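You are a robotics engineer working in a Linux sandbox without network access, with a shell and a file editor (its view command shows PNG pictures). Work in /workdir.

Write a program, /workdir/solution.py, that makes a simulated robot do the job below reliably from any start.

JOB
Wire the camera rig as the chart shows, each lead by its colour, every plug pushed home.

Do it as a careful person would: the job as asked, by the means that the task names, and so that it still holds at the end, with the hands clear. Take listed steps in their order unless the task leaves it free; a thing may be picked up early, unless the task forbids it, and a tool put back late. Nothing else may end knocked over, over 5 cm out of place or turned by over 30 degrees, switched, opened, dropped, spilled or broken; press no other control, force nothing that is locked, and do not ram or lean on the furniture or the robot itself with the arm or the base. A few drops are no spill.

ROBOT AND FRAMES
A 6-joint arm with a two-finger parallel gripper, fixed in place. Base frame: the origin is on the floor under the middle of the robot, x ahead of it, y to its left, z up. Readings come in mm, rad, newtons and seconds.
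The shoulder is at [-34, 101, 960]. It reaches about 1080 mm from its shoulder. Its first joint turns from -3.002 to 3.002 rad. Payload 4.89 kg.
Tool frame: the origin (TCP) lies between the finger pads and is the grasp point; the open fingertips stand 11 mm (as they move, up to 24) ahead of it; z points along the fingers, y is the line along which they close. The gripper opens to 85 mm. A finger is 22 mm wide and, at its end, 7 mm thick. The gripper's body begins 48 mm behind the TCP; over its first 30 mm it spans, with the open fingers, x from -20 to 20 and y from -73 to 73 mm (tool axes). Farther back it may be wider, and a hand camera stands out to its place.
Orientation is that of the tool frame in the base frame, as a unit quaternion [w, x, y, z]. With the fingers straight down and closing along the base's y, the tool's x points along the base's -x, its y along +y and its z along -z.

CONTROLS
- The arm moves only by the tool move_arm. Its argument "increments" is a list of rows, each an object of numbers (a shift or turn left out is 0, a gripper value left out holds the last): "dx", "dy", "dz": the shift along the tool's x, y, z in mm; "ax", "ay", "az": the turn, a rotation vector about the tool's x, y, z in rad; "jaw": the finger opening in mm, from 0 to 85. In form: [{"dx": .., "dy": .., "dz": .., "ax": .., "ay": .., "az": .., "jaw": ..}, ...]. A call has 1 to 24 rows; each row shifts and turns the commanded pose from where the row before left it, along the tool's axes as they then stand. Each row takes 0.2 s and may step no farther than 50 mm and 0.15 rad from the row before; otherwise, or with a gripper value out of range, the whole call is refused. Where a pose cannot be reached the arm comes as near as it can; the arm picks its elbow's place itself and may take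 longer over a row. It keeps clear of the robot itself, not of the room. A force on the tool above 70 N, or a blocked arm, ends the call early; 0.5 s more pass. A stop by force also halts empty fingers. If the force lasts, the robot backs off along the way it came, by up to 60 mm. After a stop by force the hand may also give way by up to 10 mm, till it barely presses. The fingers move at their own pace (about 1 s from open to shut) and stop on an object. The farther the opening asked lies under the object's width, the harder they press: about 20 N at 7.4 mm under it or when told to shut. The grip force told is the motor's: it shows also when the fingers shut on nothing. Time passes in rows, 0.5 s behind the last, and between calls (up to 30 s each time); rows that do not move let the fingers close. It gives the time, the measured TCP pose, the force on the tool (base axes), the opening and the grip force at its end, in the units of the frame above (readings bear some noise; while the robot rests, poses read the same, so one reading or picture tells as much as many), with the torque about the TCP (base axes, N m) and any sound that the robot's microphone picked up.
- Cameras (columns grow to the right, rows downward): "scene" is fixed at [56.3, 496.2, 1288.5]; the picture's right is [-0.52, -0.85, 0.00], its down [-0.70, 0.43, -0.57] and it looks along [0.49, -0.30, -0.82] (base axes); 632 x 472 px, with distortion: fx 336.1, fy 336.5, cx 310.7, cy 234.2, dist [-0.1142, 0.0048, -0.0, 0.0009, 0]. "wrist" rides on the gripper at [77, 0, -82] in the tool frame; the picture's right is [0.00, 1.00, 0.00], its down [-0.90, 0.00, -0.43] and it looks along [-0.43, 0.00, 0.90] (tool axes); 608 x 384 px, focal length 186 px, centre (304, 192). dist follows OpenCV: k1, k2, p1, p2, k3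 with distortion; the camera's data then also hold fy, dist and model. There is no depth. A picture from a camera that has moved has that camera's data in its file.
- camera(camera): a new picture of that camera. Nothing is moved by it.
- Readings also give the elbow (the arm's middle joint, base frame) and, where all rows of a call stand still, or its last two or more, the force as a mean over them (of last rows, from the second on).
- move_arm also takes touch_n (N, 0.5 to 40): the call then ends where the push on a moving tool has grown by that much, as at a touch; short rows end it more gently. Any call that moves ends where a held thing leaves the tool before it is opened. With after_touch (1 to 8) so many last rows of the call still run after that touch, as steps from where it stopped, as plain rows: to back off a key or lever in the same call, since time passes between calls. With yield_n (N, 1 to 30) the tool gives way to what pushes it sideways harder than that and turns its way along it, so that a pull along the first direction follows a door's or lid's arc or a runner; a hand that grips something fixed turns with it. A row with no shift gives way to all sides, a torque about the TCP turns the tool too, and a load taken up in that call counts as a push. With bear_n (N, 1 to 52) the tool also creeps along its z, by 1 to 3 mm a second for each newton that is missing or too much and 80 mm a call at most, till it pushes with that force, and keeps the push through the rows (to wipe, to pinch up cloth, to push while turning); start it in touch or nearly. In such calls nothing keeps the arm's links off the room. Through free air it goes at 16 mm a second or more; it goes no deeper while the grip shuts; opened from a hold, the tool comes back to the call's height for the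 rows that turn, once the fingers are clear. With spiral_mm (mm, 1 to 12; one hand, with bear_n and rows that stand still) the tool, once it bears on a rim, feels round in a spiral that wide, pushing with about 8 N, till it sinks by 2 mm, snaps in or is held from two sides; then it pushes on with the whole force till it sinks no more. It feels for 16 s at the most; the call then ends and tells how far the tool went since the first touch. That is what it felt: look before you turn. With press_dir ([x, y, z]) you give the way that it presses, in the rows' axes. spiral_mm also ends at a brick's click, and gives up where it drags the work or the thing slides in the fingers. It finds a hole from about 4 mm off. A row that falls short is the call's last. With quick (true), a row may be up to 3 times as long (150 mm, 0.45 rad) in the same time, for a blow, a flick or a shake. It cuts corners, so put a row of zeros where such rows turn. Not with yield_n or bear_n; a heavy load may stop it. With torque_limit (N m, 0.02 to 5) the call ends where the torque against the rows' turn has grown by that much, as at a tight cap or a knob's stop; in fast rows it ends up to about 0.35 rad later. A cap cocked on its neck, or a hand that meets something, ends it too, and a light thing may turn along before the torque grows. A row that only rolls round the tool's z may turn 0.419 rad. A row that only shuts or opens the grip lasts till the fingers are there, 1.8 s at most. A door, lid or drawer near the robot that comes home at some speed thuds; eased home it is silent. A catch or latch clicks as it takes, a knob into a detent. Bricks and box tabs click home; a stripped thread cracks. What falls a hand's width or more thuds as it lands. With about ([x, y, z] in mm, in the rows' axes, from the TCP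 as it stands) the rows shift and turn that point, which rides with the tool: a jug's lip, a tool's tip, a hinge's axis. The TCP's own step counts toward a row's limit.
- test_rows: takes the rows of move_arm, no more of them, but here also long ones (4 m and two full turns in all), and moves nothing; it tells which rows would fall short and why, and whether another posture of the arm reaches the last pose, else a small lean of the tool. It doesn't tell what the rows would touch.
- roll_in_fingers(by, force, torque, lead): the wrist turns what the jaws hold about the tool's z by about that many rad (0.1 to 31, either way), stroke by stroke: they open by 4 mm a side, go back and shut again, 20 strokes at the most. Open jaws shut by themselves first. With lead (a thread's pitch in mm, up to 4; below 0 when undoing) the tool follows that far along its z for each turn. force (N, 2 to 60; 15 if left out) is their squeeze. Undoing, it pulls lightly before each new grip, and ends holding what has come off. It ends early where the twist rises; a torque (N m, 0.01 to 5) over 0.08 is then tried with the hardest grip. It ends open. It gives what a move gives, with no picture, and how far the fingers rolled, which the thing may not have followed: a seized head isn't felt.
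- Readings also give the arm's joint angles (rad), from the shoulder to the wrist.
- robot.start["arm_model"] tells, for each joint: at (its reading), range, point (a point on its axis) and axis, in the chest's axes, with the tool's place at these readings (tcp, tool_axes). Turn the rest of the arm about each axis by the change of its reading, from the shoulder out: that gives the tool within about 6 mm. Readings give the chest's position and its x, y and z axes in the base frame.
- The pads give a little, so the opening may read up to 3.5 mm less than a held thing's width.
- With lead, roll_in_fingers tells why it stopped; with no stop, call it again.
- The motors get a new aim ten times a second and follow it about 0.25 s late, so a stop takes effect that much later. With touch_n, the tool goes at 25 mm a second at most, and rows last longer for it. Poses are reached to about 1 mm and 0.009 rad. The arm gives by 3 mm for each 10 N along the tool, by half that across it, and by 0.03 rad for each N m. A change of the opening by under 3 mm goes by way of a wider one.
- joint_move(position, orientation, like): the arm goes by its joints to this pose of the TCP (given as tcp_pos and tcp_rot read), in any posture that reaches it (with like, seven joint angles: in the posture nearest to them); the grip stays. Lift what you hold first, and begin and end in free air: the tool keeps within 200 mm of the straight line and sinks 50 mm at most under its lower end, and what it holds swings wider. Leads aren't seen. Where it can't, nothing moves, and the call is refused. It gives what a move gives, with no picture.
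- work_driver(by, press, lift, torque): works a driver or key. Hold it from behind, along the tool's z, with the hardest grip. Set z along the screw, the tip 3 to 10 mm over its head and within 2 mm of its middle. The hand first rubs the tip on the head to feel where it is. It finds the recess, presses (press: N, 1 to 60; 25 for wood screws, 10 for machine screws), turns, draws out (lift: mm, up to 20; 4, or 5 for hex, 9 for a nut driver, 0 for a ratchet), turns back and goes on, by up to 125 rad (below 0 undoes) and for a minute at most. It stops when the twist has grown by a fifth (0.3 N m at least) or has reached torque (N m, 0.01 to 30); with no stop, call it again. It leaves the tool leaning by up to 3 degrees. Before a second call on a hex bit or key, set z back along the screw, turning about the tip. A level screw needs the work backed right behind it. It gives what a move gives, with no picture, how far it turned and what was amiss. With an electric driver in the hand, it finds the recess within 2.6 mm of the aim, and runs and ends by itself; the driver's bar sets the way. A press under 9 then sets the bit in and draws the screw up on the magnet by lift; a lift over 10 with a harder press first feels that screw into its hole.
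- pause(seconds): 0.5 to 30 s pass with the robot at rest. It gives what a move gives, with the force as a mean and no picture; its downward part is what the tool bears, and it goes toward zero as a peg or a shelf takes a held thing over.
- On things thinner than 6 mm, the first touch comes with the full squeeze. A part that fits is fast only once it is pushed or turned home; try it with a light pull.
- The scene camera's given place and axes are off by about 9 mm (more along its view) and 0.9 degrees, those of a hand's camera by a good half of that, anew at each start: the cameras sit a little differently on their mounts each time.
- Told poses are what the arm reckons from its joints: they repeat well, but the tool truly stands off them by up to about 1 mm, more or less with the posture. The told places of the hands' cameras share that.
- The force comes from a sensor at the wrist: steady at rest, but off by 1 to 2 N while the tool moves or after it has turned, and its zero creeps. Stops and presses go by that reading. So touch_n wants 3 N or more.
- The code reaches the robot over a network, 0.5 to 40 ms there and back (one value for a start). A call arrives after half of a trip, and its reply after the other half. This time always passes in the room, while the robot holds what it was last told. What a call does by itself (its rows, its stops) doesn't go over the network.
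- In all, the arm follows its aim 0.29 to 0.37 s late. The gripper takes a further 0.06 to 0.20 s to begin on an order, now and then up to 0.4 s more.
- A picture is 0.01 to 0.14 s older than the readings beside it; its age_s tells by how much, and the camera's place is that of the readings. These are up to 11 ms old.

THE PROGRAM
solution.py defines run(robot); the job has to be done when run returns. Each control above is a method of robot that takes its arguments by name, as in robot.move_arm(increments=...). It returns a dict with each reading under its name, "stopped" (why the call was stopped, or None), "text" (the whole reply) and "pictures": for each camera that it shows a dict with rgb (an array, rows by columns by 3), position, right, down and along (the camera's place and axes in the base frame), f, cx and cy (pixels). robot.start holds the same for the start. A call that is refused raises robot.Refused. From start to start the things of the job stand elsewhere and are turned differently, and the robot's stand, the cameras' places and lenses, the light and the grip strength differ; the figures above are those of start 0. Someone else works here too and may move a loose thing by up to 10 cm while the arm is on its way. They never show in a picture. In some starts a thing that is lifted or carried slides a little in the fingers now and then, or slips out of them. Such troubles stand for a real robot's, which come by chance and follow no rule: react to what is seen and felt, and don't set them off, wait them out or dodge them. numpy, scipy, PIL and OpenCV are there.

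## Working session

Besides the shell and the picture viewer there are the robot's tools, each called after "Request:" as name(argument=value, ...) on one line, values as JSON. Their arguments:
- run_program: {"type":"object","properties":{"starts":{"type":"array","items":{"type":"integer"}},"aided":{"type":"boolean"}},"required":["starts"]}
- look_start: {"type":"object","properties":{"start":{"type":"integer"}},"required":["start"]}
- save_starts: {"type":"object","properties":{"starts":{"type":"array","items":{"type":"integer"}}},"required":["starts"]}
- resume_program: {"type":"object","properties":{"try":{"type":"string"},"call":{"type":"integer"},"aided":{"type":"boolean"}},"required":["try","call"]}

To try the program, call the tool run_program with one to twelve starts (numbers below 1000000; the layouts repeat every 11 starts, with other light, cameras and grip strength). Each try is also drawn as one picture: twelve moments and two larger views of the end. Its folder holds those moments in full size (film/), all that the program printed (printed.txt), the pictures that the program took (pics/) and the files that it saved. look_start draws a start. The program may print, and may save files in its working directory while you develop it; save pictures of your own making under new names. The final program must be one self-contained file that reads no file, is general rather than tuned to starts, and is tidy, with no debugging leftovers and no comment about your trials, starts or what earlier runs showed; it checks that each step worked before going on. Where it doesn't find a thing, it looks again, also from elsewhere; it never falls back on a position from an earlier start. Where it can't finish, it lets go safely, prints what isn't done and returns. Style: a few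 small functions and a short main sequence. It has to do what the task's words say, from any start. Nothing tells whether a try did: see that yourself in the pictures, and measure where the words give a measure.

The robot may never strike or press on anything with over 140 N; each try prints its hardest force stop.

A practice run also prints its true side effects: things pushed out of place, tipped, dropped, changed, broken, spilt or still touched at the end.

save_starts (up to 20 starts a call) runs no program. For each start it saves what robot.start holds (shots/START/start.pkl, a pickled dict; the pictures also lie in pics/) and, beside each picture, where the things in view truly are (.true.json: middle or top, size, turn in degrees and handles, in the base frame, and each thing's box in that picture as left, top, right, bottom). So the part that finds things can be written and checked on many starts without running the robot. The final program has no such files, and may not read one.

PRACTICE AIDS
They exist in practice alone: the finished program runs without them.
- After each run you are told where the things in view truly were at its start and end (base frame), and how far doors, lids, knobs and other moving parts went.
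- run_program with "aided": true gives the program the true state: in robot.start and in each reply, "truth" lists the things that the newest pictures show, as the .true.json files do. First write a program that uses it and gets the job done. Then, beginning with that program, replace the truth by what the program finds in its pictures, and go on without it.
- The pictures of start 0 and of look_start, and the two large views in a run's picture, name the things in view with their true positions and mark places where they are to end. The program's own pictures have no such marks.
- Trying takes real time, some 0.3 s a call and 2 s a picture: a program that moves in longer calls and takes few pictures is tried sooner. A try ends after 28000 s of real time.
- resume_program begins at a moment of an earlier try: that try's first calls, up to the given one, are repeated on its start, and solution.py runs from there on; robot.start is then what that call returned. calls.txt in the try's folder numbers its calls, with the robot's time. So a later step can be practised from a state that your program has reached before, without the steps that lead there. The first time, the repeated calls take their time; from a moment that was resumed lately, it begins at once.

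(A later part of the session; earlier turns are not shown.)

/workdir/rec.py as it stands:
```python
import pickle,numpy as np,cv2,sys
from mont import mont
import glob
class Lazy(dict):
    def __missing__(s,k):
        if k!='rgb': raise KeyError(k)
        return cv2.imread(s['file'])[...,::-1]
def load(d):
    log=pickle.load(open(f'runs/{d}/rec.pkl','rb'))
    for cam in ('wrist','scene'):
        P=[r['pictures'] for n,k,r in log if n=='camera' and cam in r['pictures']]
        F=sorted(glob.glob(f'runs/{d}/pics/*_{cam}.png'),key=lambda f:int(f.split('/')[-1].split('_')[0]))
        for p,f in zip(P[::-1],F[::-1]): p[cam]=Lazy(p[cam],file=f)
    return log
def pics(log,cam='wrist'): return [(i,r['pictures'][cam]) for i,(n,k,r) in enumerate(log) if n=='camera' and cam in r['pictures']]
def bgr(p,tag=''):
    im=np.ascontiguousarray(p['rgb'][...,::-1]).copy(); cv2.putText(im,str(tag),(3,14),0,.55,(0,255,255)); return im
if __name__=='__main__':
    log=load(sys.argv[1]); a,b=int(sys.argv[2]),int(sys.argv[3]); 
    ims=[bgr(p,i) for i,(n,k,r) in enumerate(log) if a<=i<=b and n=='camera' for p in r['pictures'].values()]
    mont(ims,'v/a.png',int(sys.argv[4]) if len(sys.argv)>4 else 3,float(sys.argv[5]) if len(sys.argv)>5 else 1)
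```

```bash
cd /workdir; cat src/a_head.py src/b_arm.py src/f_plan.py src/dev.py
```

```text
"""Wire the camera rig as its chart shows.

Lengths are in mm, angles in rad.  A tool pose is (x, y, z, yaw, lean): at yaw 0 the hand
camera is on the robot's side, and a positive lean tips the hand away from its camera.
"""
from contextlib import contextmanager, suppress

import cv2
import numpy as np
from scipy.ndimage import map_coordinates
from scipy.optimize import least_squares
from scipy.spatial import cKDTree
from scipy.spatial.transform import Rotation

UP = np.array([0.0, 0.0, 1.0])
SHOULDER = np.array([60.0, 0.0, 960.0])
FINGER_REACH, FINGER_HALF = 24.0, 11.0
WIDE, AJAR = 85.0, 23.0
STEPS = 45

# The rig, from the middle of the hub's top: x towards the devices, y to the left.
SOCKETS = np.array([[0, y, 0] for y in (125, 75, 25, -25, -75, -125)]
                   + [[130, y, 20.2] for y in (142, 94, 24, -24, -94, -142)], float)
SQUARE = 23.7
WHITE_SPOTS = np.array([[x, y, 0] for x in (-7, 7) for y in (-7, 7)])
HUB_HEIGHT = 44.0
RIG_BOXES = np.array([[[-44, -182, -50], [178, 182, -37]],     # plate
                      [[-30, -159, -50], [30, 159, 0]],        # hub
                      [[99, -48, -50], [162, 48, 20]],         # strobe
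                      [[99, 69, -50], [162, 167, 20]],         # cameras
                      [[99, -167, -50], [162, -69, 20]],
                      [[82, -140, -30], [99, 140, 10]]], float)  # lenses
TABLE_DEPTH, TABLE_HALF = 550, 550
CHART_FOOT, CHART_HALF, CHART_TOP, CHART_LEAN = 330, 212, 265, 0.53

HUES = {"red": (-15, 11), "orange": (11, 33), "yellow": (33, 65),
        "green": (95, 165), "blue": (203, 240), "purple": (245, 295)}
BLADED = ("blue", "green")
PIN_LENGTH = {"red": 9, "orange": 14, "yellow": 14, "green": 9, "blue": 9, "purple": 14}
PIN_SPAN = {"red": 3.2, "orange": 2.2, "yellow": 2.2, "green": 6.5, "blue": 6.5, "purple": 2.2}


def turn(x=0.0, y=0.0, z=0.0):
    return Rotation.from_rotvec([x, y, z]).as_matrix()


def wrap(angle):
    return (angle + np.pi) % (2 * np.pi) - np.pi


def excess(value, limit):
    return np.clip(np.subtract(value, limit), 0, None)


def flat(angle):
    return np.array([np.cos(angle), np.sin(angle), 0.0])


def tool_axes(pose):
    return turn(z=pose[3]) @ turn(y=pose[4]) @ np.diag([-1.0, 1.0, -1.0])


# ---------------------------------------------------------------- the arm and its camera

class View:
    """A picture with the true place and axes of the camera that took it."""

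    def __init__(self, picture, mount):
        self.rgb = picture["rgb"].astype(np.float32)
        self.f = picture["f"]
        self.middle = np.array([picture["cx"], picture["cy"]]) - 0.5
        self.told = (np.array(picture["position"]),
                     np.column_stack([picture["right"], picture["down"], picture["along"]]))
        self.remount(mount)

    def remount(self, mount):
        place, axes = self.told
        self.place, self.axes = place + axes @ mount[:3], axes @ turn(*mount[3:6])

    def pixels(self, points):
        d = (np.asarray(points) - self.place) @ self.axes
        return d[..., :2] / np.maximum(d[..., 2:], 1.0) * self.f + self.middle

    def rays(self, pixels):
        d = (np.asarray(pixels, float) - self.middle) / self.f
        return np.concatenate([d, np.ones_like(d[..., :1])], -1) @ self.axes.T

    def on_level(self, pixels, z):
        d = self.rays(pixels)
        return self.place + d * (z - self.place[2]) / d[..., 2:]


def sample(image, pixels, outside=0.0):
    return map_coordinates(image, [pixels[..., 1], pixels[..., 0]], order=1, cval=outside)


class Mishap(Exception):
    """The arm was stopped, or what it held has left the fingers."""


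class Arm:
    """Moves the tool through poses and keeps the newest readings."""

    def __init__(self, robot):
        self.robot = robot
        self.mount, self.aim, self.pops = np.zeros(6), np.eye(3), 0
        self.read(robot.start)

    def read(self, reply):
        w, x, y, z = reply["tcp_rot"]
        self.reply, self.width, self.stop = reply, reply["width"], reply.get("stopped") or ""
        self.place = np.array(reply["tcp_pos"], float)
        self.axes = Rotation.from_quat([x, y, z, w]).as_matrix()
        self.short, self.heard = "out of reach" in reply.get("text", ""), str(reply.get("heard"))
        self.pops += self.heard.count("pop")
        if self.short or "measured" in self.stop or np.abs(self.axes - self.aim).max() > 0.04:
            self.aim = self.axes
        side = self.aim[:, 1]
        yaw = np.arctan2(-side[0], side[1])
        lean = np.arctan2(-self.aim[:, 2] @ flat(yaw), -self.aim[2, 2])
        about = reply["joint angles"][0] - reply["joint angles"][6]
        self.pose = np.array([*self.place, about + wrap(yaw - about), lean])

    def rows(self, poses):
        rows, place = [], self.place
        for pose in poses:
            goal = tool_axes(pose)
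            change = [*(self.aim.T @ (pose[:3] - place)), *Rotation.from_matrix(self.aim.T @ goal).as_rotvec()]
            rows.append(dict(zip(("dx", "dy", "dz", "ax", "ay", "az"), map(float, change))))
            place, self.aim = pose[:3], goal
        return rows

    def move(self, *poses, step=46.0, jaw=None, rest=0, **options):
        """Go through the poses, as near as the arm reaches, and rest for so many rows; False at a touch."""
        poses, shortfalls = [*poses, *poses[-1:] * rest], 0
        while poses and shortfalls < 8:
            poses = between([self.pose, *poses], step)
            rows = self.rows(poses[:24])
            if jaw is not None:
                rows[0]["jaw"] = jaw
            self.read(self.robot.move_arm(increments=rows, **options))
            if "as much as was asked" in self.stop:
                return False
            if self.stop:
                raise Mishap(self.stop)
            shortfalls += self.short
            done = np.argmin([stride(pose - self.pose) for pose in poses[:24]]) + 2 if self.short else 24
            poses = poses[done:]
        return True

    def jaw(self, opening):
        self.read(self.robot.move_arm(increments=[{"jaw": opening}]))

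    def feel_in(self, force):
        """Bear straight down, feel round for a hole and push into it with that force."""
        self.read(self.robot.move_arm(increments=[{"dx": 0.0}] * 3, bear_n=force, spiral_mm=5,
                                      press_dir=(-self.axes[2]).tolist()))

    def look(self):
        return View(self.robot.camera(camera="wrist")["pictures"]["wrist"], self.mount)

    @contextmanager
    def guarded(self):
        """After a mishap, open the fingers and raise the hand as far as it goes freely."""
        try:
            yield
        except (Mishap, self.robot.Refused):
            print("   mishap", str(__import__("sys").exc_info()[1])[:60])  # DEV
            self.jaw(AJAR + 9)
            with suppress(Mishap):
                self.move(raised(self.pose, 60), step=15, touch_n=15)


def stride(change):
    """The length of a change of pose, with 0.0028 rad counting as a mm."""
    return max(np.linalg.norm(change[:3]), np.linalg.norm(change[3:]) / 0.0028)


def between(poses, step):
    """The poses after the first, filled in to steps of that length."""
    filled = []
    for a, b in zip(poses, poses[1:]):
        change = np.asarray(b, float) - a
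        count = max(1, int(np.ceil(stride(change) / step - 0.05)))
        filled += [a + change * (k + 1) / count for k in range(count)]
    return filled

# ---------------------------------------------------------------- reach and clearance

def arm_links(pose):
    """The wrist's and the forearm's joints at a pose, or None where the arm can't take it."""
    axes = tool_axes(pose)
    wrist = pose[:3] - 242.1 * axes[:, 2]
    x, y, z = wrist - SHOULDER
    if np.hypot(x, y) < 290:
        return None
    pan = np.arctan2(y, x) - np.arcsin(134 / np.hypot(x, y))
    tip, swing, spin = Rotation.from_matrix(turn(z=pose[3] - pan) @ turn(y=pose[4])).as_euler("YXZ")
    link = 100 * (np.cos(tip) * flat(pan) - np.sin(tip) * UP)
    out, up = (wrist - link - SHOULDER) @ flat(pan), z - link[2]
    if not 210 < np.hypot(out, up) < 800 or abs(spin) > 2.96 or abs(pose[3] - pan - spin) > 2 or abs(swing) > 1.25:
        return None
    bend = np.arccos((out ** 2 + up ** 2 - 425 ** 2 - 392 ** 2) / (2 * 425 * 392))
    lift = np.arctan2(out, up) - np.arctan2(392 * np.sin(bend), 425 + 392 * np.cos(bend))
    if not -1.0 < lift + bend - tip < 4.6:
        return None
    elbow = SHOULDER + 425 * (np.sin(lift) * flat(pan) + np.cos(lift) * UP)
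    forearm = wrist - link - 127 * flat(pan + np.pi / 2)
    return np.array([wrist - link, forearm, 0.75 * forearm + 0.25 * elbow, (forearm + elbow) / 2])


def hand_balls(opening):
    """Balls (x, y, z, radius) in the tool frame that fill the hand; the first twelve are the fingers."""
    half = opening / 2
    fingers = [[x, side * (half + 3.5), z, 4] for x in (-7.5, 7.5) for side in (-1, 1) for z in (20, 5, -10)]
    links = [[0, side * y, z, r] for side in (-1, 1)
             for y, z, r in ((half + 14, -26, 16), (half / 2 + 34, -48, 17), (46, -72, 22))]
    body = [[0, 0, -64, 24], [0, 0, -100, 40], [0, 0, -140, 42], [0, 0, -190, 46], [0, 0, -242, 64]]
    fittings = [[86, 0, -92, 28], [55, 0, -112, 22], [-41, 0, -93, 18], [-41, 13, -111, 14], [-41, -13, -111, 14]]
    return np.array(fingers + links + body + fittings, float)


def clearance(scene, pose, opening, cables=0.0):
    """The least gap between the robot and the fixed things; below zero where the pose won't do.

    Plugs in their sockets count as fixed, with `cables` mm of their cables, which arch towards the other row.
    """
    links, balls = arm_links(pose), hand_balls(opening)
    places, radii = balls[:, :3] @ tool_axes(pose).T + pose[:3], balls[:, 3]
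    if links is not None:
        places, radii = np.vstack([places, links]), np.concatenate([radii, [64, 60, 48, 48]])
    posts = [[SOCKETS[k] - [8 + cables * (k > 5), 8, 0], SOCKETS[k] + [8 + cables * (k < 6), 8, 38 + cables]]
             for k in scene.plugged]
    gaps = np.minimum(scene.rig_distance(places, np.array([*RIG_BOXES, *posts])),
                      np.minimum(scene.chart_distance(places), scene.front + TABLE_DEPTH - places[:, 0]) - 10)
    gaps[12:] = np.minimum(gaps[12:], places[12:, 2] - scene.table)
    return min((gaps - radii).min(), -1 if links is None else np.inf)


def with_yaws(pose):
    """The same pose with each winding of the wrist."""
    return [np.array([*pose[:3], wrap(pose[3]) + k * 2 * np.pi, pose[4]]) for k in (0, -1, 1)]


def best_winding(scene, pose, opening, cables=0.0):
    """The pose, wound so that the wrist can take it, and its clearance."""
    return max(((p, clearance(scene, p, opening, cables)) for p in with_yaws(pose)), key=lambda pair: pair[1])


def raised(pose, by):
    return np.asarray(pose, float) + [0, 0, by, 0, 0]


def moved(pose, by, heading):
    return pose + [*by * flat(heading), 0, 0]


def least_gap(scene, way, opening):
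    return min(clearance(scene, pose, opening, 35) for pose in between(way, 35))


def route(scene, start, goal, opening, height):
    """Poses that lead up from the start, across at least that high over the table, and down to the goal."""
    ways = []
    for extra in (0, 50, 110):
        z = max(start[2], goal[2], scene.table + height) + extra
        first, last = raised(start, z - start[2]), raised(goal, z - goal[2])
        upright = [np.array([*first[:4], 0]), np.array([*last[:4], 0])]
        nearer = [p - [70, 0, 0, 0, 0] for p in upright]
        front = [np.array([min(p[0], scene.origin[0] + 40), *p[1:]]) for p in upright]
        home = np.array([scene.origin[0], (first[1] + last[1]) / 2, z, (first[3] + last[3]) / 2, 0])
        ways += [[first, *via, last] for via in ([], upright[:1], upright[1:], upright, nearer, [home], front)]
    enough = min(10, *(clearance(scene, pose, opening, 35) for pose in ways[0])) - 0.5
    gaps = []
    for way in ways:
        gaps.append(least_gap(scene, way, opening))
        if gaps[-1] > max(enough, 0):
            break
    return [*ways[np.argmax(gaps)], goal]


def travel(arm, scene, goal, opening, height):
    """Take the empty hand to a pose, over the rig's cables where it has to cross them."""
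    goal = best_winding(scene, np.array(goal, float), opening)[0]
    if scene.rig_distance(np.linspace(arm.place, goal[:3], 20) * [1, 1, 0] + scene.table * UP).min() < 40:
        height = max(height, 185)
    arm.move(*route(scene, arm.pose, goal, opening, height), jaw=opening, rest=1)


def carry(arm, scene, lift, *poses, **options):
    """Lift what is held, and go through the poses: straight, or else round what is in the way."""
    way = [raised(arm.pose, lift)]
    for pose in poses:
        way += [pose] if least_gap(scene, [way[-1], pose], AJAR) > 0 else route(scene, way[-1], pose, AJAR, 0)
    arm.move(*way, **options)


class Hold:
    """How a plug sits in the fingers."""

    def __init__(self, plug, place, axes, view=None):
        self.colour, self.seen, self.view = plug.colour, plug, view
        self.on_edge = self.home = None
        self.measure(plug, place, axes)

    def measure(self, plug, place, axes):
        self.place, pin = axes.T @ (plug.place - place) * [1, 0, 1], axes.T @ plug.axes[:, 0] * [1, 0, 1]
        self.reversed = pin[0] < 0
        self.lean = np.arctan2(pin[2], abs(pin[0])) * (-1 if self.reversed else 1)
        self.tip = self.place + (13 + PIN_LENGTH[plug.colour]) * pin / np.linalg.norm(pin)

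    def lying(self, place, heading):
        """The tool pose at which the plug lies level there."""
        pose = np.array([0, 0, 0, heading + (0 if self.reversed else np.pi), self.lean])
        pose[:3] = place - tool_axes(pose) @ self.place
        return pose

    def upright(self, tip, yaw):
        """The tool pose at which the plug points down with its tip there."""
        pose = np.array([0, 0, 0, yaw, self.lean - np.pi / 2])
        pose[:3] = tip - tool_axes(pose) @ self.tip
        return pose


def finger_drop(lean):
    """How far the fingers reach below the tool's origin."""
    return FINGER_REACH * np.cos(lean) + FINGER_HALF * np.sin(abs(lean))


def grip_pose(plug, lean, reverse=False, under=4.5):
    """The tool pose with the finger ends behind the body's front and that far under its middle."""
    angle = lean + plug.dip
    ahead = 9 - FINGER_REACH * np.sin(angle) - FINGER_HALF * np.cos(angle) if lean else -1.0
    place = plug.place + ahead * flat(plug.heading)
    place[2] += finger_drop(lean) - under
    return np.array([*place, plug.heading + (0 if reverse else np.pi), lean])


def entry_yaw(scene, hold, socket, on_edge, wish=0.0):
    """The best yaw of the hand for pushing the held plug into a socket, and the clearance there."""
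    turns = np.arange(-6, 7) * np.pi / 8
    if hold.colour in BLADED:
        turns = np.array([-np.pi / 2, np.pi / 2] if on_edge else [0.0])
    home = scene.sockets[socket] - (PIN_LENGTH[hold.colour] - 4) * UP

    def gaps(yaw):
        return [clearance(scene, hold.upright(home, yaw), AJAR, cables) for cables in (0, 35)]

    def merit(yaw):
        hard, soft = gaps(yaw)
        return 5 * min(hard, 5) + min(soft, 5) - 4 * abs(yaw - wish)

    yaw = max(scene.yaw + turns, key=merit)
    return yaw, gaps(yaw)[0]


def tilt_for(scene, plug):
    """A lean of the hand at which it can grip the plug and also push it into its next socket, or None."""
    socket = scene.empty_sockets(plug.colour)[0]
    for lean in (1.05, 0.92, 0.8):
        pose, gap = best_winding(scene, grip_pose(plug, lean), AJAR, 25)
        if gap > 6 and clearance(scene, raised(pose, 70), AJAR) > 0:
            hold = Hold(plug, pose[:3], tool_axes(pose))
            if all(entry_yaw(scene, hold, socket, on_edge)[1] > 1 for on_edge in {True, plug.colour not in BLADED}):
                return lean
    return None


def table_spots(scene):
    xs, ys = np.arange(40.0, 350, 12), np.arange(-500.0, 501, 12)
    return np.array([[scene.front + x, scene.middle + y, scene.table + 7] for x in xs for y in ys])


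def resting_places(scene, leads, plug):
    """The plug as it could be laid on free parts of the table, the best first; headings count on from its own."""
    space, spots = leads.space(plug.colour, plug), table_spots(scene)
    slack = 160 if scene.filled_sockets(plug.colour) else np.inf
    spots = spots[(space(spots) > 10) & (np.linalg.norm(spots - plug.place, axis=1) < slack)]
    choices = []
    for change in np.arange(-9, 10) * 0.3:
        way = flat(plug.heading + change)
        merit = np.min([space(spots + 12 * way) + 4, space(spots - 5 * way), space(spots - 25 * way) + 4,
                        np.full(len(spots), 30)], 0)
        merit -= 0.05 * np.linalg.norm(spots - plug.place, axis=1) + 4 * abs(change)
        merit += 0.2 * np.minimum(scene.edge_distance(spots), 80)
        for socket in scene.filled_sockets(plug.colour):
            tail = spots - 45 * way - scene.sockets[socket]
            length = np.linalg.norm(tail[:, :2], axis=1)
            merit -= excess(length, 255) + 20 * excess(-0.2, tail @ way / length)
        for earlier in scene.rests[plug.colour]:
            merit -= 0.3 * excess(50, np.linalg.norm(spots - earlier, axis=1))
        choices += [(merit[k], spots[k], change) for k in np.argsort(-merit)[:150]]
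    choices.sort(key=lambda choice: -choice[0])
    return (Plug(plug.colour, [*place, plug.heading + change, 0, 0]) for _, place, change in choices)


def plan_shift(scene, leads, plug):
    """How to take a plug from above and where to lay it: reversed or not, the plug laid, the yaw and the lean."""
    for reverse in (False, True):
        pose, gap = best_winding(scene, grip_pose(plug, 0, reverse), AJAR, 20)
        for laid in resting_places(scene, leads, plug) if gap > 1 else ():
            change = laid.state[3] - plug.heading
            above = np.array([*laid.place + 20 * UP, pose[3] + change, 0])
            if (abs(change) > 0.8 or not reverse) and clearance(scene, above, AJAR, 35) > 8:
                lean = tilt_for(scene, laid)
                leaning = (np.array([*grip_pose(laid, tilt)[:3], above[3], tilt]) for tilt in np.linspace(0, lean or 0, 5))
                if lean and (reverse or all(clearance(scene, tilted, AJAR, 25) > 6 for tilted in leaning)):
                    return reverse, laid, above[3], lean
    return None


def hemmed_in(scene, plug, ahead=0):
    """Whether the fixed things leave the hand no room to come down on a plug, or that far ahead of it."""
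    poses = (moved(grip_pose(plug, 0, reverse), ahead, plug.heading) for reverse in (False, True))
    return bool(max(best_winding(scene, pose, AJAR)[1] for pose in poses) < 1)


def way_in(scene, views, plug):
    """How far ahead of a plug the fingers have room to come down, to slide along it from there."""
    def cost(ahead):
        high, low = (crowding(scene, views, plug, (ahead - 12, ahead + 11), heights) for heights in ((1, 5), (-5,)))
        return high + (0.5 * low + 0.0015 * abs(ahead) + hemmed_in(scene, plug, ahead)) * (ahead != 0)

    return min(range(-40, 41, 8), key=cost)


def landing_place(scene, leads, colour):
    """Where a lead's second plug can lie while the first goes into its device: a merit and the place."""
    spots = table_spots(scene)
    local, away = scene.local(spots), spots - scene.sockets[scene.wiring[colour][0]]
    merit = np.minimum(leads.space(colour)(spots), 50)
    merit -= excess(np.abs(np.linalg.norm(away[:, :2], axis=1) - 285), 25) + excess(290, np.abs(local[:, 1]))
    merit -= excess(120, scene.chart_distance(spots + 70 * UP)) + excess(np.hypot(spots[:, 0], spots[:, 1]), 900)
    merit -= 0.15 * np.abs(local[:, 0] - 60) + 0.01 * excess(110, scene.edge_distance(spots)) ** 2
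    for earlier in scene.landings[colour]:
        merit -= 0.4 * excess(100, np.linalg.norm(spots - earlier, axis=1))
    return merit.max(), spots[merit.argmax()]


def aloft(scene, place, height, yaw, lean):
    """A pose that high over the table and within reach, for a cable to hang down over a place."""
    outward = np.arctan2(place[1], place[0])
    for nearer in (*sorted(range(-100, 200, 20), key=abs), 0):
        for part in (0, 0.3, 0.6, 1):
            turned = yaw + part * (outward - yaw)
            pose = np.array([*place + (scene.table + height - place[2]) * UP, turned, lean])
            pose[:3] -= nearer * flat(outward) + 52 * flat(turned) * bool(lean)
            if arm_links(pose) is not None:
                return pose
    return pose


def cable_places(scene, leads, colour):
    """Places where a lead's cable could be taken from above, with its heading there, the best first."""
    view = leads.views[len(leads.views) // 2]
    seen = {}
    for other in HUES:
        points, boxes = scene.surface(view, np.argwhere(colour_maps(scene, view)[other] > 0.6)[:, ::-1].astype(float), 3)
        on_rig = (boxes >= 0) & ((other != "blue") | (boxes < 3)) & scene.before_chart(view, points)
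        seen[other] = np.vstack([leads.points[other], points[on_rig]])
    own, others = seen.pop(colour), np.vstack(list(seen.values()))
    plugs = np.vstack([SHOULDER, *(thick_places(scene, view, colour) for view in leads.views)])
    choices = []
    for place in own[::max(1, len(own) // 250)]:
        near = own[np.linalg.norm(own - place, axis=1) < 13]
        spread, axes = np.linalg.eigh(np.cov(near[:, :2].T, ddof=0))
        if spread[0] < 16 and spread[1] > 30:
            place, heading = near.mean(0), np.arctan2(axes[1, 1], axes[0, 1])
            mine, theirs = (np.abs((points - place) @ turn(z=heading)) for points in (own, others))
            taken = np.sum((mine[:, 0] < 15) & (np.abs(mine[:, 1] - 14) < 8)) + np.sum((theirs[:, :2] < [15, 22]).all(1))
            from_plug = np.linalg.norm(plugs - place, axis=1).min()
            cost = taken + 3 * max(spread[0] - 5, 0) + 0.1 * (place[2] - scene.table)
            choices.append((cost + 0.05 * min(abs(from_plug - 55), 120) + 3 * max(30 - from_plug, 0), place, heading))
    return [(place, heading) for _, place, heading in sorted(choices, key=lambda choice: choice[0])]


def free_stretch(scene, leads, colour):
    """The near and the far end of a free stretch of the table, with room for a lead's slack beyond them."""
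    spots, space = table_spots(scene), leads.space(colour)
    ways = np.array([flat(angle) for angle in np.arange(-3, 4) * np.pi / 9])
    lines = (spots[:, None, None] + np.array([-100, 0, 90, 180, 280])[:, None] * ways[:, None]).reshape(-1, 5, 3)
    lines = lines[(scene.edge_distance(lines) > [70, 145, 145, 130, 70]).all(1)]
    free = space(lines)
    merit = np.minimum(free, 70) @ [0.5, 1, 1, 0.5, 0.3] + free.min(1)
    merit -= excess(np.linalg.norm(lines[:, 3, :2], axis=1), 930) + 3 * excess(30, scene.rig_distance(lines)).sum(1)
    return lines[merit.argmax(), [1, 3]]


_run = run
def run(robot):
    import pickle, sys, io, builtins, traceback
    def slim(r): return dict(r, pictures={c: {k: v for k, v in p.items() if k != "rgb"} for c, p in r.get("pictures", {}).items()})
    class Rec:
        def __init__(s):
            s.start = robot.start; s.Refused = robot.Refused; s.log = [("start", {}, slim(robot.start))]
        def __getattr__(s, name):
            def call(**kw):
                r = getattr(robot, name)(**kw)
                s.log.append((name, kw, slim(r)))
                if r.get("stopped") and "it sank" not in r["stopped"]: print("   [%d] STOP %s" % (len(s.log) - 1, r["stopped"][:110]))
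                if r.get("heard") and r.get("heard") != "snap": print("   [%d] HEARD %s" % (len(s.log) - 1, r["heard"]))
                if "short" in r.get("text", ""): print("   [%d] SHORT %s" % (len(s.log) - 1, [l[:150] for l in r["text"].split("\n") if "short" in l]))
                return r
            return call
    global REC, print
    REC = Rec()
    out = open("log.txt", "w")
    print = lambda *a: (builtins.print(*a, file=out, flush=True), builtins.print(*a) if str(a[0])[:3] in ("Not", "All") else None)
    try:
        _run(REC)
    except Exception:
        print(traceback.format_exc()); raise
    finally:
        pickle.dump(REC.log, open("rec.pkl", "wb"))
```

```bash
cd /workdir; grep -n "def sweep" -A62 src_025/g_do.py; cat ed.py; cat st1.py; cat mkx.py; cat lg.py
```

```text
256:def sweep(arm, scene, pose, radius):
257-    """Push cables away from a socket with the pin: outwards from the hole, once round it and back."""
258-    pose, ring = raised(pose, 1.3), []
259-    for heading in scene.yaw + np.arange(15) * np.pi / 6:
260-        free = (r for r in range(radius, 14, -4) if clearance(scene, moved(pose, r, heading), 14) > 1)
261-        ring.append(moved(pose, next(free, 14), heading))
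262-    arm.move(raised(arm.pose, 8), raised(pose, 8), raised(pose, 3), step=8)
263-    if not arm.move(pose, *ring, pose, step=8, touch_n=12):
264-        print("   sweep stopped")  # DEV
265-        arm.move(raised(arm.pose, 8), raised(pose, 8), raised(pose, 3), step=8)
266-
267-
268-def push_in(arm, scene, hold, socket, yaw, radius):
269-    """Clear a socket and push the held plug into it; how deep the pin went, and whether it snapped."""
270-    way = SOCKETS[socket] + [[20 * (socket < 6), 0, 70], [0, 0, 32]]
271-    arm.move(*(hold.upright(tip, yaw) for tip in scene.room(way)), step=20, rest=1)
272-    pose = feel_top(arm, scene, hold.upright(scene.sockets[socket] + socket_shift(scene, arm.look(), socket), yaw))
273-    sweep(arm, scene, pose, radius)
274-    arm.look()  # DEV
275-    arm.feel_in()
276-    sank = -arm.reply.get("the tool went since the first touch", [0, 0, 0])[2]  # DEV
277-    print("   in %d yaw %.2f" % (socket, yaw - scene.yaw), arm.reply.get("heard"), "depth %.1f sank %.1f" % (pose[2] - arm.place[2], sank), (arm.place - pose[:3])[:2], arm.width)  # DEV
278-    return pose[2] - arm.place[2], "snap" in str(arm.reply.get("heard"))
279-
280-
281-def draw_out(arm, scene, hold, socket, depth):
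282-    """Shut the fingers on a plug whose pin is that deep in a socket, and draw it out."""
283-    arm.jaw(0.0)
284-    if not 12.5 < arm.width < 21:
285-        raise Mishap("the plug isn't in the fingers")
286-    hold.measure(standing(scene, hold.colour, socket, max(PIN_LENGTH[hold.colour] - depth, 0)), arm.place, arm.axes)
287-    scene.plugged.pop(socket, None)
288-    arm.move(raised(arm.pose, 20), step=5)
289-
290-
291-def plug_in(arm, scene, hold, socket, wish):
292-    """Push the held plug in till it snaps home at its full depth, and let go; or else keep hold of it."""
293-    for radius, margin in ((22, 0.2), (42, -0.4), (22, -0.6), (42, -0.8)):
294-        yaw, gap = entry_yaw(scene, hold, socket, hold.on_edge, wish)
295-        if arm.width < 12.5 or gap < -4:
296-            return
297-        depth, snapped = push_in(arm, scene, hold, socket, yaw, radius)
298-        if snapped and depth > PIN_LENGTH[hold.colour] + margin:
299-            scene.plugged[socket], hold.home = hold, arm.pose
300-            return let_go(arm)
301-        if depth > 5:
302-            arm.jaw(arm.width + 3.5)
303-            fingers = arm.place[2] - finger_drop(arm.pose[4]) - scene.sockets[socket][2]
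304-            arm.move(raised(arm.pose, np.clip(5 - fingers, 0, 4)), step=4)
305-            draw_out(arm, scene, hold, socket, depth)
306-        elif hold.colour in BLADED:
307-            hold.on_edge = not hold.on_edge
308-        arm.move(raised(arm.pose, 50), step=12)
309-
310-
311-def connect(arm, scene, leads, hold):
312-    """Take the held plug to its socket, the device's first, and plug it in."""
313-    socket = scene.empty_sockets(hold.colour)[0]
314-    if scene.filled_sockets(hold.colour):
315-        wish = np.sign(scene.local(arm.place)[1]) * (1.9 if socket > 5 else 0.15)
316-        view = bring_over(arm, scene, hold, socket, np.clip(wish, -1.5, 1.5))
317-    else:
318-        spot = landing_place(scene, leads, hold.colour)[1]
def sub(f,a,b,n=1):
    s=open('src/'+f).read(); assert s.count(a)==n,(f,a,s.count(a)); open('src/'+f,'w').write(s.replace(a,b))
def span(f,a,b,new):
    s=open('src/'+f).read(); i=s.index(a); j=s.index(b,i+1); open('src/'+f,'w').write(s[:i]+new+s[j:])
# every push: run, call, socket, try, snap, depth, foot height over home after letting go, order of filled sockets
import re,sys,glob,numpy as np
from rec import load
COL={0:'blue',6:'blue',2:'yellow',7:'yellow',3:'purple',8:'purple',5:'red',9:'red',1:'green',10:'green',4:'orange',11:'orange'}
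for d in sys.argv[1:]:
    try: log=load(d)
    except Exception as e: print(d,e); continue
    t=open(f'runs/{d}/log.txt').read()
    ins=re.findall(r'in (\d+) yaw (\S+) (.*?) depth (\S+) sank (\S+)',t)
    calls=[i for i,(n,k,r) in enumerate(log) if 'spiral_mm' in k]
    out=[]
    for (s,y,h,dep,sank),i in zip(ins,calls):
        s=int(s); c=COL[s]; home=(770 if c in('yellow','purple','orange') else 775)+(20 if s>5 else 0)
        def foot(j):
            p=log[i][2]['tcp_pos']
            T=[x for x in log[j][2].get('truth') or [] if x['name']==c+' plug' and np.hypot(x['centre'][0]-p[0],x['centre'][1]-p[1])<45]
            return '%d'%(T[0]['foot_top_z'][0]-home) if T else '?'
        f0,f1=foot(i),foot(min(i+2,len(log)-1))
        ok=h=='snap' and f1 in('0','1','-1','?')
        out.append(f"{s}" if ok and float(dep)>(14.2 if home%20==10 else 9.2) else f"[{s}@{i} {'S' if h=='snap' else '-'} d{dep} f{f0}/{f1}]")
    print(d,' '.join(out))
# mkx.py RUN call : experiment that goes on with the held plug from that call (the picture from aloft)
from replay import *
d,c=sys.argv[1],int(sys.argv[2]); log,P,steps,mount,scene=setup(d)
t=open(f'runs/{d}/log.txt').read()
s0=max(s for s in steps if s<c); st=t[t.index('[%d]'%s0):]
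plugged=eval(st[st.index('s [')+2:st.index('\n')]); m=re.search(r'in (\d+) yaw (\S+)',st); socket,yaw=int(m[1]),float(m[2])
colour=[k for k,v in scene.wiring.items() if socket in v][0]
j=min(i for i in P if i>c); r=log[j-1][2]; w,x,y,z=r['tcp_rot']; A=Rotation.from_quat([x,y,z,w]).as_matrix()
tip=A.T@(scene.sockets[socket]+32*UP-r['tcp_pos'])*[1,0,1]; pin=A.T@-UP; place=tip-(13+PIN_LENGTH[colour])*pin
open('x_case.py','w').write(f'''
def run(robot):
    np.set_printoptions(suppress=True, precision=1, linewidth=200)
    arm = Arm(robot); arm.mount = np.array({mount.tolist()})
    scene = Scene.__new__(Scene); scene.place_rig(np.array({[*scene.origin.tolist(),float(scene.yaw)]}))
    scene.table, scene.gain, scene.front, scene.middle = {scene.table}, np.array({scene.gain.tolist()}, np.float32), {scene.front}, {scene.middle}
    scene.wiring, scene.plugged = {scene.wiring}, dict.fromkeys({plugged})
    hold = Hold.__new__(Hold); hold.colour, hold.on_edge, hold.reversed = "{colour}", {abs(yaw)>1}, False
    hold.place, hold.tip, hold.lean = np.array({place.tolist()}), np.array({tip.tolist()}), {np.arctan2(pin[2],abs(pin[0]))}
    plug_in(arm, scene, hold, {socket}, {yaw})
    arm.look()
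    arm.move(raised(arm.pose, 80), [*scene.origin + [75, 0, 186], 0, 0], rest=1)
    arm.look()
''')
print(colour,socket,yaw,plugged,tip,place)
# one line per step
import re,sys
for d in sys.argv[1:]:
    a=None
    if ':' in d: d,a=d.split(':',1)
    t=open(f'runs/{d}/log.txt').read(); print('==',d)
    out=[]
    for st in re.split(r'\n(?=\[\d+\])',t)[1:]:
        L=st.split('\n'); o=re.match(r'\[(\d+)\]',L[0]).group(1)+' n%d'%len(eval(L[0][L[0].index('s [')+2:]))
        for l in L[1:]:
            l=l.strip()
            if m:=re.match(r'seen (\w+) \[(.*?)\] m\S+ (\S+)',l): o+=' %s(%s)%s'%(m[1][:2],','.join('%.0f'%float(x) for x in m[2].split()),'' if float(m[3])>.9 else 'f'+m[3])
            elif m:=re.match(r'crowd (\S+) (\S+)',l): o+=('' if m[1]==m[2]=='0.00' else f' c{m[1]}/{m[2]}')
            elif m:=re.match(r'lean (\S+)',l): o+=' L'+m[1] if m[1][0] in '01' else ''
            elif m:=re.match(r'again \[(.*?)\] (\S+)',l):
                v=[float(x) for x in m[1].split()]
                if max(map(abs,v))>2 or float(m[2])<.8: o+=' a(%.0f,%.0f)%s'%(v[0],v[1],'' if float(m[2])>.8 else 'f'+m[2])
            elif m:=re.match(r'in (\d+) yaw (\S+) (\S+) depth (\S+) sank (\S+)',l): o+=f' in{m[1]}y{float(m[2]):.1f}'+(f'OK{m[4]}' if m[3]=='snap' else f'FAIL d{m[4]} s{m[5]}')
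            elif l.startswith('square'): o+=' sq?' if 'False' in l else ''
            elif l.startswith('top'): o=re.sub('( T){1,2}$','',o)+' t'+l[4:]
            elif 'STOP' in l and 'as much as was asked' in l: o+=' T'
            elif 'SHORT' in l: o+=' SHORT'
            elif m:=re.match(r'shift \((\w+), \[(\S+), (\S+)\], (\S+), (\S+)\)',l): o+=' >%s%.0f,%.0f,%s,L%s'%('R' if m[1]=='True' else '',float(m[2]),float(m[3]),m[4],m[5])
            elif re.match(r'([a-z]-?\d+ ?)*$',l) or l.startswith(('land','blade','force')): pass
            else: o+=' |'+re.sub(r'\s+',' ',l)[:70]
        out.append(o)
    print('\n'.join(eval('out[%s]'%a) if a else out))
```

```bash
cd /workdir; ls runs | tail -80; python3 st1.py 025 2>&1 | tail -40
```

```text
019_start32
019_start35
019_start36
020_start36
021_start26
021_start29
021_start33
021_start36
022_start26
022_start29
022_start33
022_start36
023_start26
023_start27
023_start29
023_start30
023_start33
023_start36
024_start37
024_start38
024_start39
024_start40
024_start41
024_start42
024_start43
024_start44
024_start45
024_start46
024_start47
025_start48
025_start49
025_start50
025_start51
025_start52
025_start53
025_start54
025_start55
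025_start58
025_start59
025_start62
025_start69
026_start58
027_start49
028_start49
028_start58
028_start69
028_start70
028_start71
028_start72
028_start73
028_start74
028_start75
028_start76
028_start77
028_start78
029_start72
030_start79
030_start80
030_start81
030_start82
030_start83
030_start84
030_start85
030_start86
030_start87
030_start88
030_start89
030_start91
031_start102
031_start83
031_start84
031_start90
031_start92
031_start93
031_start94
031_start95
031_start96
031_start97
031_start98
031_start99
025 [Errno 2] No such file or directory: 'runs/025/rec.pkl'
```

```bash
cd /workdir; python3 st1.py $(ls runs | grep -E "^02[45]_") 2>&1 | cut -c1-260; echo; python3 st1.py $(ls runs | grep -E "^(028|030)_") 2>&1 | cut -c1-260; grep -n "def feel_top" -A14 src_025/g_do.py
```

```text
024_start37 9 5 8 3 [7@250 S d14.0 f0/0] [7@267 S d14.2 f0/0] 2 6 0 10 1 11 4
024_start38 9 5 8 3 10 1 11 4 7 2 6 0
024_start39 9 5 [10@150 - d-0.1 f9/73] 10 10 1 8 3 [11@399 S d14.2 f0/0] 4 7 2 6 0
024_start40 9 5 10 1 11 4 7 2 8 3 6 0
024_start41 9 5 11 [4@185 - d8.6 f5/6] 4 10 1 8 3 6 0 7 2
024_start42 8 3 7 2 6 [0@285 S d9.2 f0/0] 9 5 10 1 11 4
024_start43 8 [3@114 S d14.1 f0/1] 3 7 2 6 0 9 5 10 1 [11@547 S d13.3 f1/1] [11@564 - d13.6 f2/2] 11 4
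024_start44 8 3 7 2 6 0 9 5 10 1 11 4
024_start45 9 5 10 1 11 4 [8@326 - d10.6 f3/2] 8 3 [7@430 - d10.3 f4/4] 7 2 6 0
024_start46 9 5 10 1 11 4 8 3 7 2 6 0
024_start47 [Errno 2] No such file or directory: 'runs/024_start47/rec.pkl'
025_start48 9 5 10 1 11 4 8 3 7 2 [6@524 S d9.1 f0/0] [6@541 S d8.4 f1/1] 6 0
025_start49 9 5 8 3 [10@316 - d10.8 f1/1] 10 1 7 2 [6@509 - d7.5 f2/2] [6@526 - d5.2 f6/7] [6@542 - d7.4 f2/2] 6 0 11 [4@693 S d14.1 f0/0] [4@710 - d11.5 f3/3] [4@726 - d14.6 f0/0] 1 5
025_start50 9 5 10 1 8 3 11 4 7 [2@438 S d14.2 f0/0] 6 0
025_start51 9 5 10 1 11 4 7 [2@369 - d13.1 f2/3] 2 8 3 6 0
025_start52 9 5 11 [4@184 - d10.3 f4/5] 4 10 1 8 3 6 0 7 2
025_start53 8 3 7 2 6 0 9 5 10 1 11 4
025_start54 8 3 7 2 6 0 9 5 10 1 11 4
025_start55 8 3 7 [2@183 S d14.0 f0/0] 2 6 0 9 5 10 [1@510 - d8.9 f0/1] [1@527 - d9.4 f0/1] [1@543 S d9.2 f0/1] 11 4
025_start58 9 5 8 [3@211 S d14.2 f1/2] 7 2 6 0 10 1 [11@516 - d8.1 f5/6] [11@533 S d13.6 f1/1] 4 8 [3@647 - d12.3 f3/3] [3@664 - d12.9 f2/3] [3@680 - d11.1 f3/4] [3@697 - d11.7 f3/3] [3@756 - d7.7 f5/6] [3@773 - d8.7 f5/6] [3@789 - d10.3 f5/6] [3@806 - d10.5 f
025_start59 9 5 10 1 11 4 8 3 [7@442 - d12.9 f2/2] 7 2 6 0
025_start62 9 [5@105 - d6.0 f?/?] 5 10 1 11 4 7 2 8 [3@553 - d12.1 f2/3] 3 6 [0@670 - d6.9 f4/4] 0
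025_start69 9 5 8 [3@207 S d13.5 f1/2] 3 7 [2@302 S d13.5 f1/3] [2@318 - d11.0 f4/4] [2@334 - d12.7 f2/3] 2 9 5 6 0 11 4 10 1

028_start49 [8@62 S d14.2 f0/0] 3 6 0 7 2 9 5 11 4 10 [1@517 S d9.1 f0/0]
028_start58 8 3 9 5 6 0 [7@325 S d14.0 f0/0] 2 11 4 10 [1@570 - d8.9 f1/1] [1@586 - d6.6 f3/3] [1@601 - d9.8 f0/1] [1@616 - d11.0 f0/1] [1@670 S d9.2 f0/1] 6 0
028_start69 8 3 9 5 6 0 7 2 11 4 [10@539 - d0.5 f9/78] [10@553 - d0.2 f9/77] [10@565 - d0.1 f9/78] [10@578 - d0.0 f9/108] [10@680 - d0.5 f9/74] [10@692 S d9.0 f0/0] 1
028_start70 8 3 [7@150 - d10.1 f4/5] 7 2 6 0 9 5 [11@434 S d13.0 f0/0] 11 4 [10@549 S d8.0 f0/0] 10 1
028_start71 8 3 6 0 7 [2@271 S d14.2 f0/0] 9 5 [11@396 - d13.4 f2/3] [11@411 S d14.6 f1/2] 4 10 1
028_start72 8 3 7 2 6 0 9 5 11 4 10 10 10 10 10 10 [10@1073 - d9.5 f1/1] [10@1090 - d-2.8 f11/106] 10 10 10
028_start73 8 3 [7@159 S d14.0 f0/0] [2@206 - d9.7 f4/5] 2 6 0 9 5 10 1 11 4
028_start74 9 5 11 4 8 8 [3@338 S d14.2 f0/0] 6 0 7 2 [10@545 - d4.1 f7/73] [10@557 - d1.0 f8/76] [10@569 - d1.1 f8/76] [10@581 S d9.1 f0/0] [1@627 S d9.2 f0/0]
028_start75 8 3 [7@165 - d0.2 f12/43] [7@176 - d8.1 f5/7] 7 2 [6@268 S d7.9 f2/1] [6@283 S d9.1 f0/0] 0 [9@377 - d10.5 f?/?] 9 5 [11@474 S d14.2 f0/0] 4 10 1
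028_start76 8 3 7 2 6 0 9 5 11 4 10 [1@555 S d8.9 f0/1]
028_start77 8 [3@96 S d14.1 f0/0] 7 [2@179 - d10.2 f4/5] 2 6 0 9 5 10 [1@473 S d7.9 f2/2] 1 11 4
028_start78 8 3 7 2 6 0 9 5 11 [4@444 - d9.9 f4/5] 4 10 1
030_start79 9 5 11 4 [8@224 S d14.2 f0/0] 3 [7@353 - d13.8 f2/3] [7@368 - d14.0 f2/2] [7@383 - d16.3 f2/3] [7@398 - d15.5 f2/2] [7@461 S d14.0 f1/2] 2 6 0 10 1
030_start80 8 3 9 5 6 0 7 2 11 4 10 1
030_start81 8 3 7 2 6 0 9 5 10 1 11 [4@545 S d14.2 f0/0]
030_start82 8 3 6 0 7 2 9 5 11 4 10 1
030_start83 8 3 7 2 6 0 11 4 10 1
030_start84 8 [3@125 - d-1.8 f11/47] [3@136 - d0.9 f10/47] [3@147 - d0.6 f10/48] [3@158 - d2.2 f10/128] [3@212 - d7.5 f6/8] 3 7 2 6 0 9 9 6 0 5 10 [1@897 S d9.2 f0/0] 11 4
030_start85 9 5 11 [4@194 - d9.0 f4/6] 4 8 3 6 0 7 [2@470 - d12.2 f2/3] [2@485 - d13.6 f2/3] [2@500 - d13.1 f2/3] [2@515 - d15.5 f2/3] [2@568 - d12.8 f2/3] [2@583 - d13.1 f2/3] 2 10 1
030_start86 8 3 7 2 [6@239 - d8.5 f2/2] 6 0 [9@379 - d10.8 f?/?] 9 5 11 4 10 1
030_start87 8 [3@110 - d12.9 f5/6] 3 7 2 6 0 9 5 11 4 10 [1@577 S d8.4 f0/0] [1@592 S d9.2 f0/0]
030_start88 8 3 7 2 6 0 9 5 [11@451 - d9.4 f4/5] [11@466 - d13.8 f2/3] [11@481 - d12.9 f2/2] 11 4 10 1
030_start89 8 3 7 2 6 0 9 5 11 [4@442 - d10.3 f4/5] 4 10 [1@555 S d9.1 f1/1]
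030_start91 8 3 9 5 7 2 6 0 11 4 10 1
244:def feel_top(arm, scene, pose):
245-    """The pose at the height where the pin meets the top, felt at two places beside the hole."""
246-    heights = []
247-    for heading in (scene.yaw, scene.yaw + np.pi / 2):
248-        beside = moved(pose, 14, heading)
249-        arm.move(raised(beside, 11), step=15)
250-        arm.move(raised(beside, -6), step=3, touch_n=5)
251-        heights.append(arm.place[2] - pose[2])
252-    print("   top %.1f/%.1f" % tuple(heights))  # DEV
253-    return raised(pose, min(*heights, 8))
254-
255-
256-def sweep(arm, scene, pose, radius):
257-    """Push cables away from a socket with the pin: outwards from the hole, once round it and back."""
258-    pose, ring = raised(pose, 1.3), []
```

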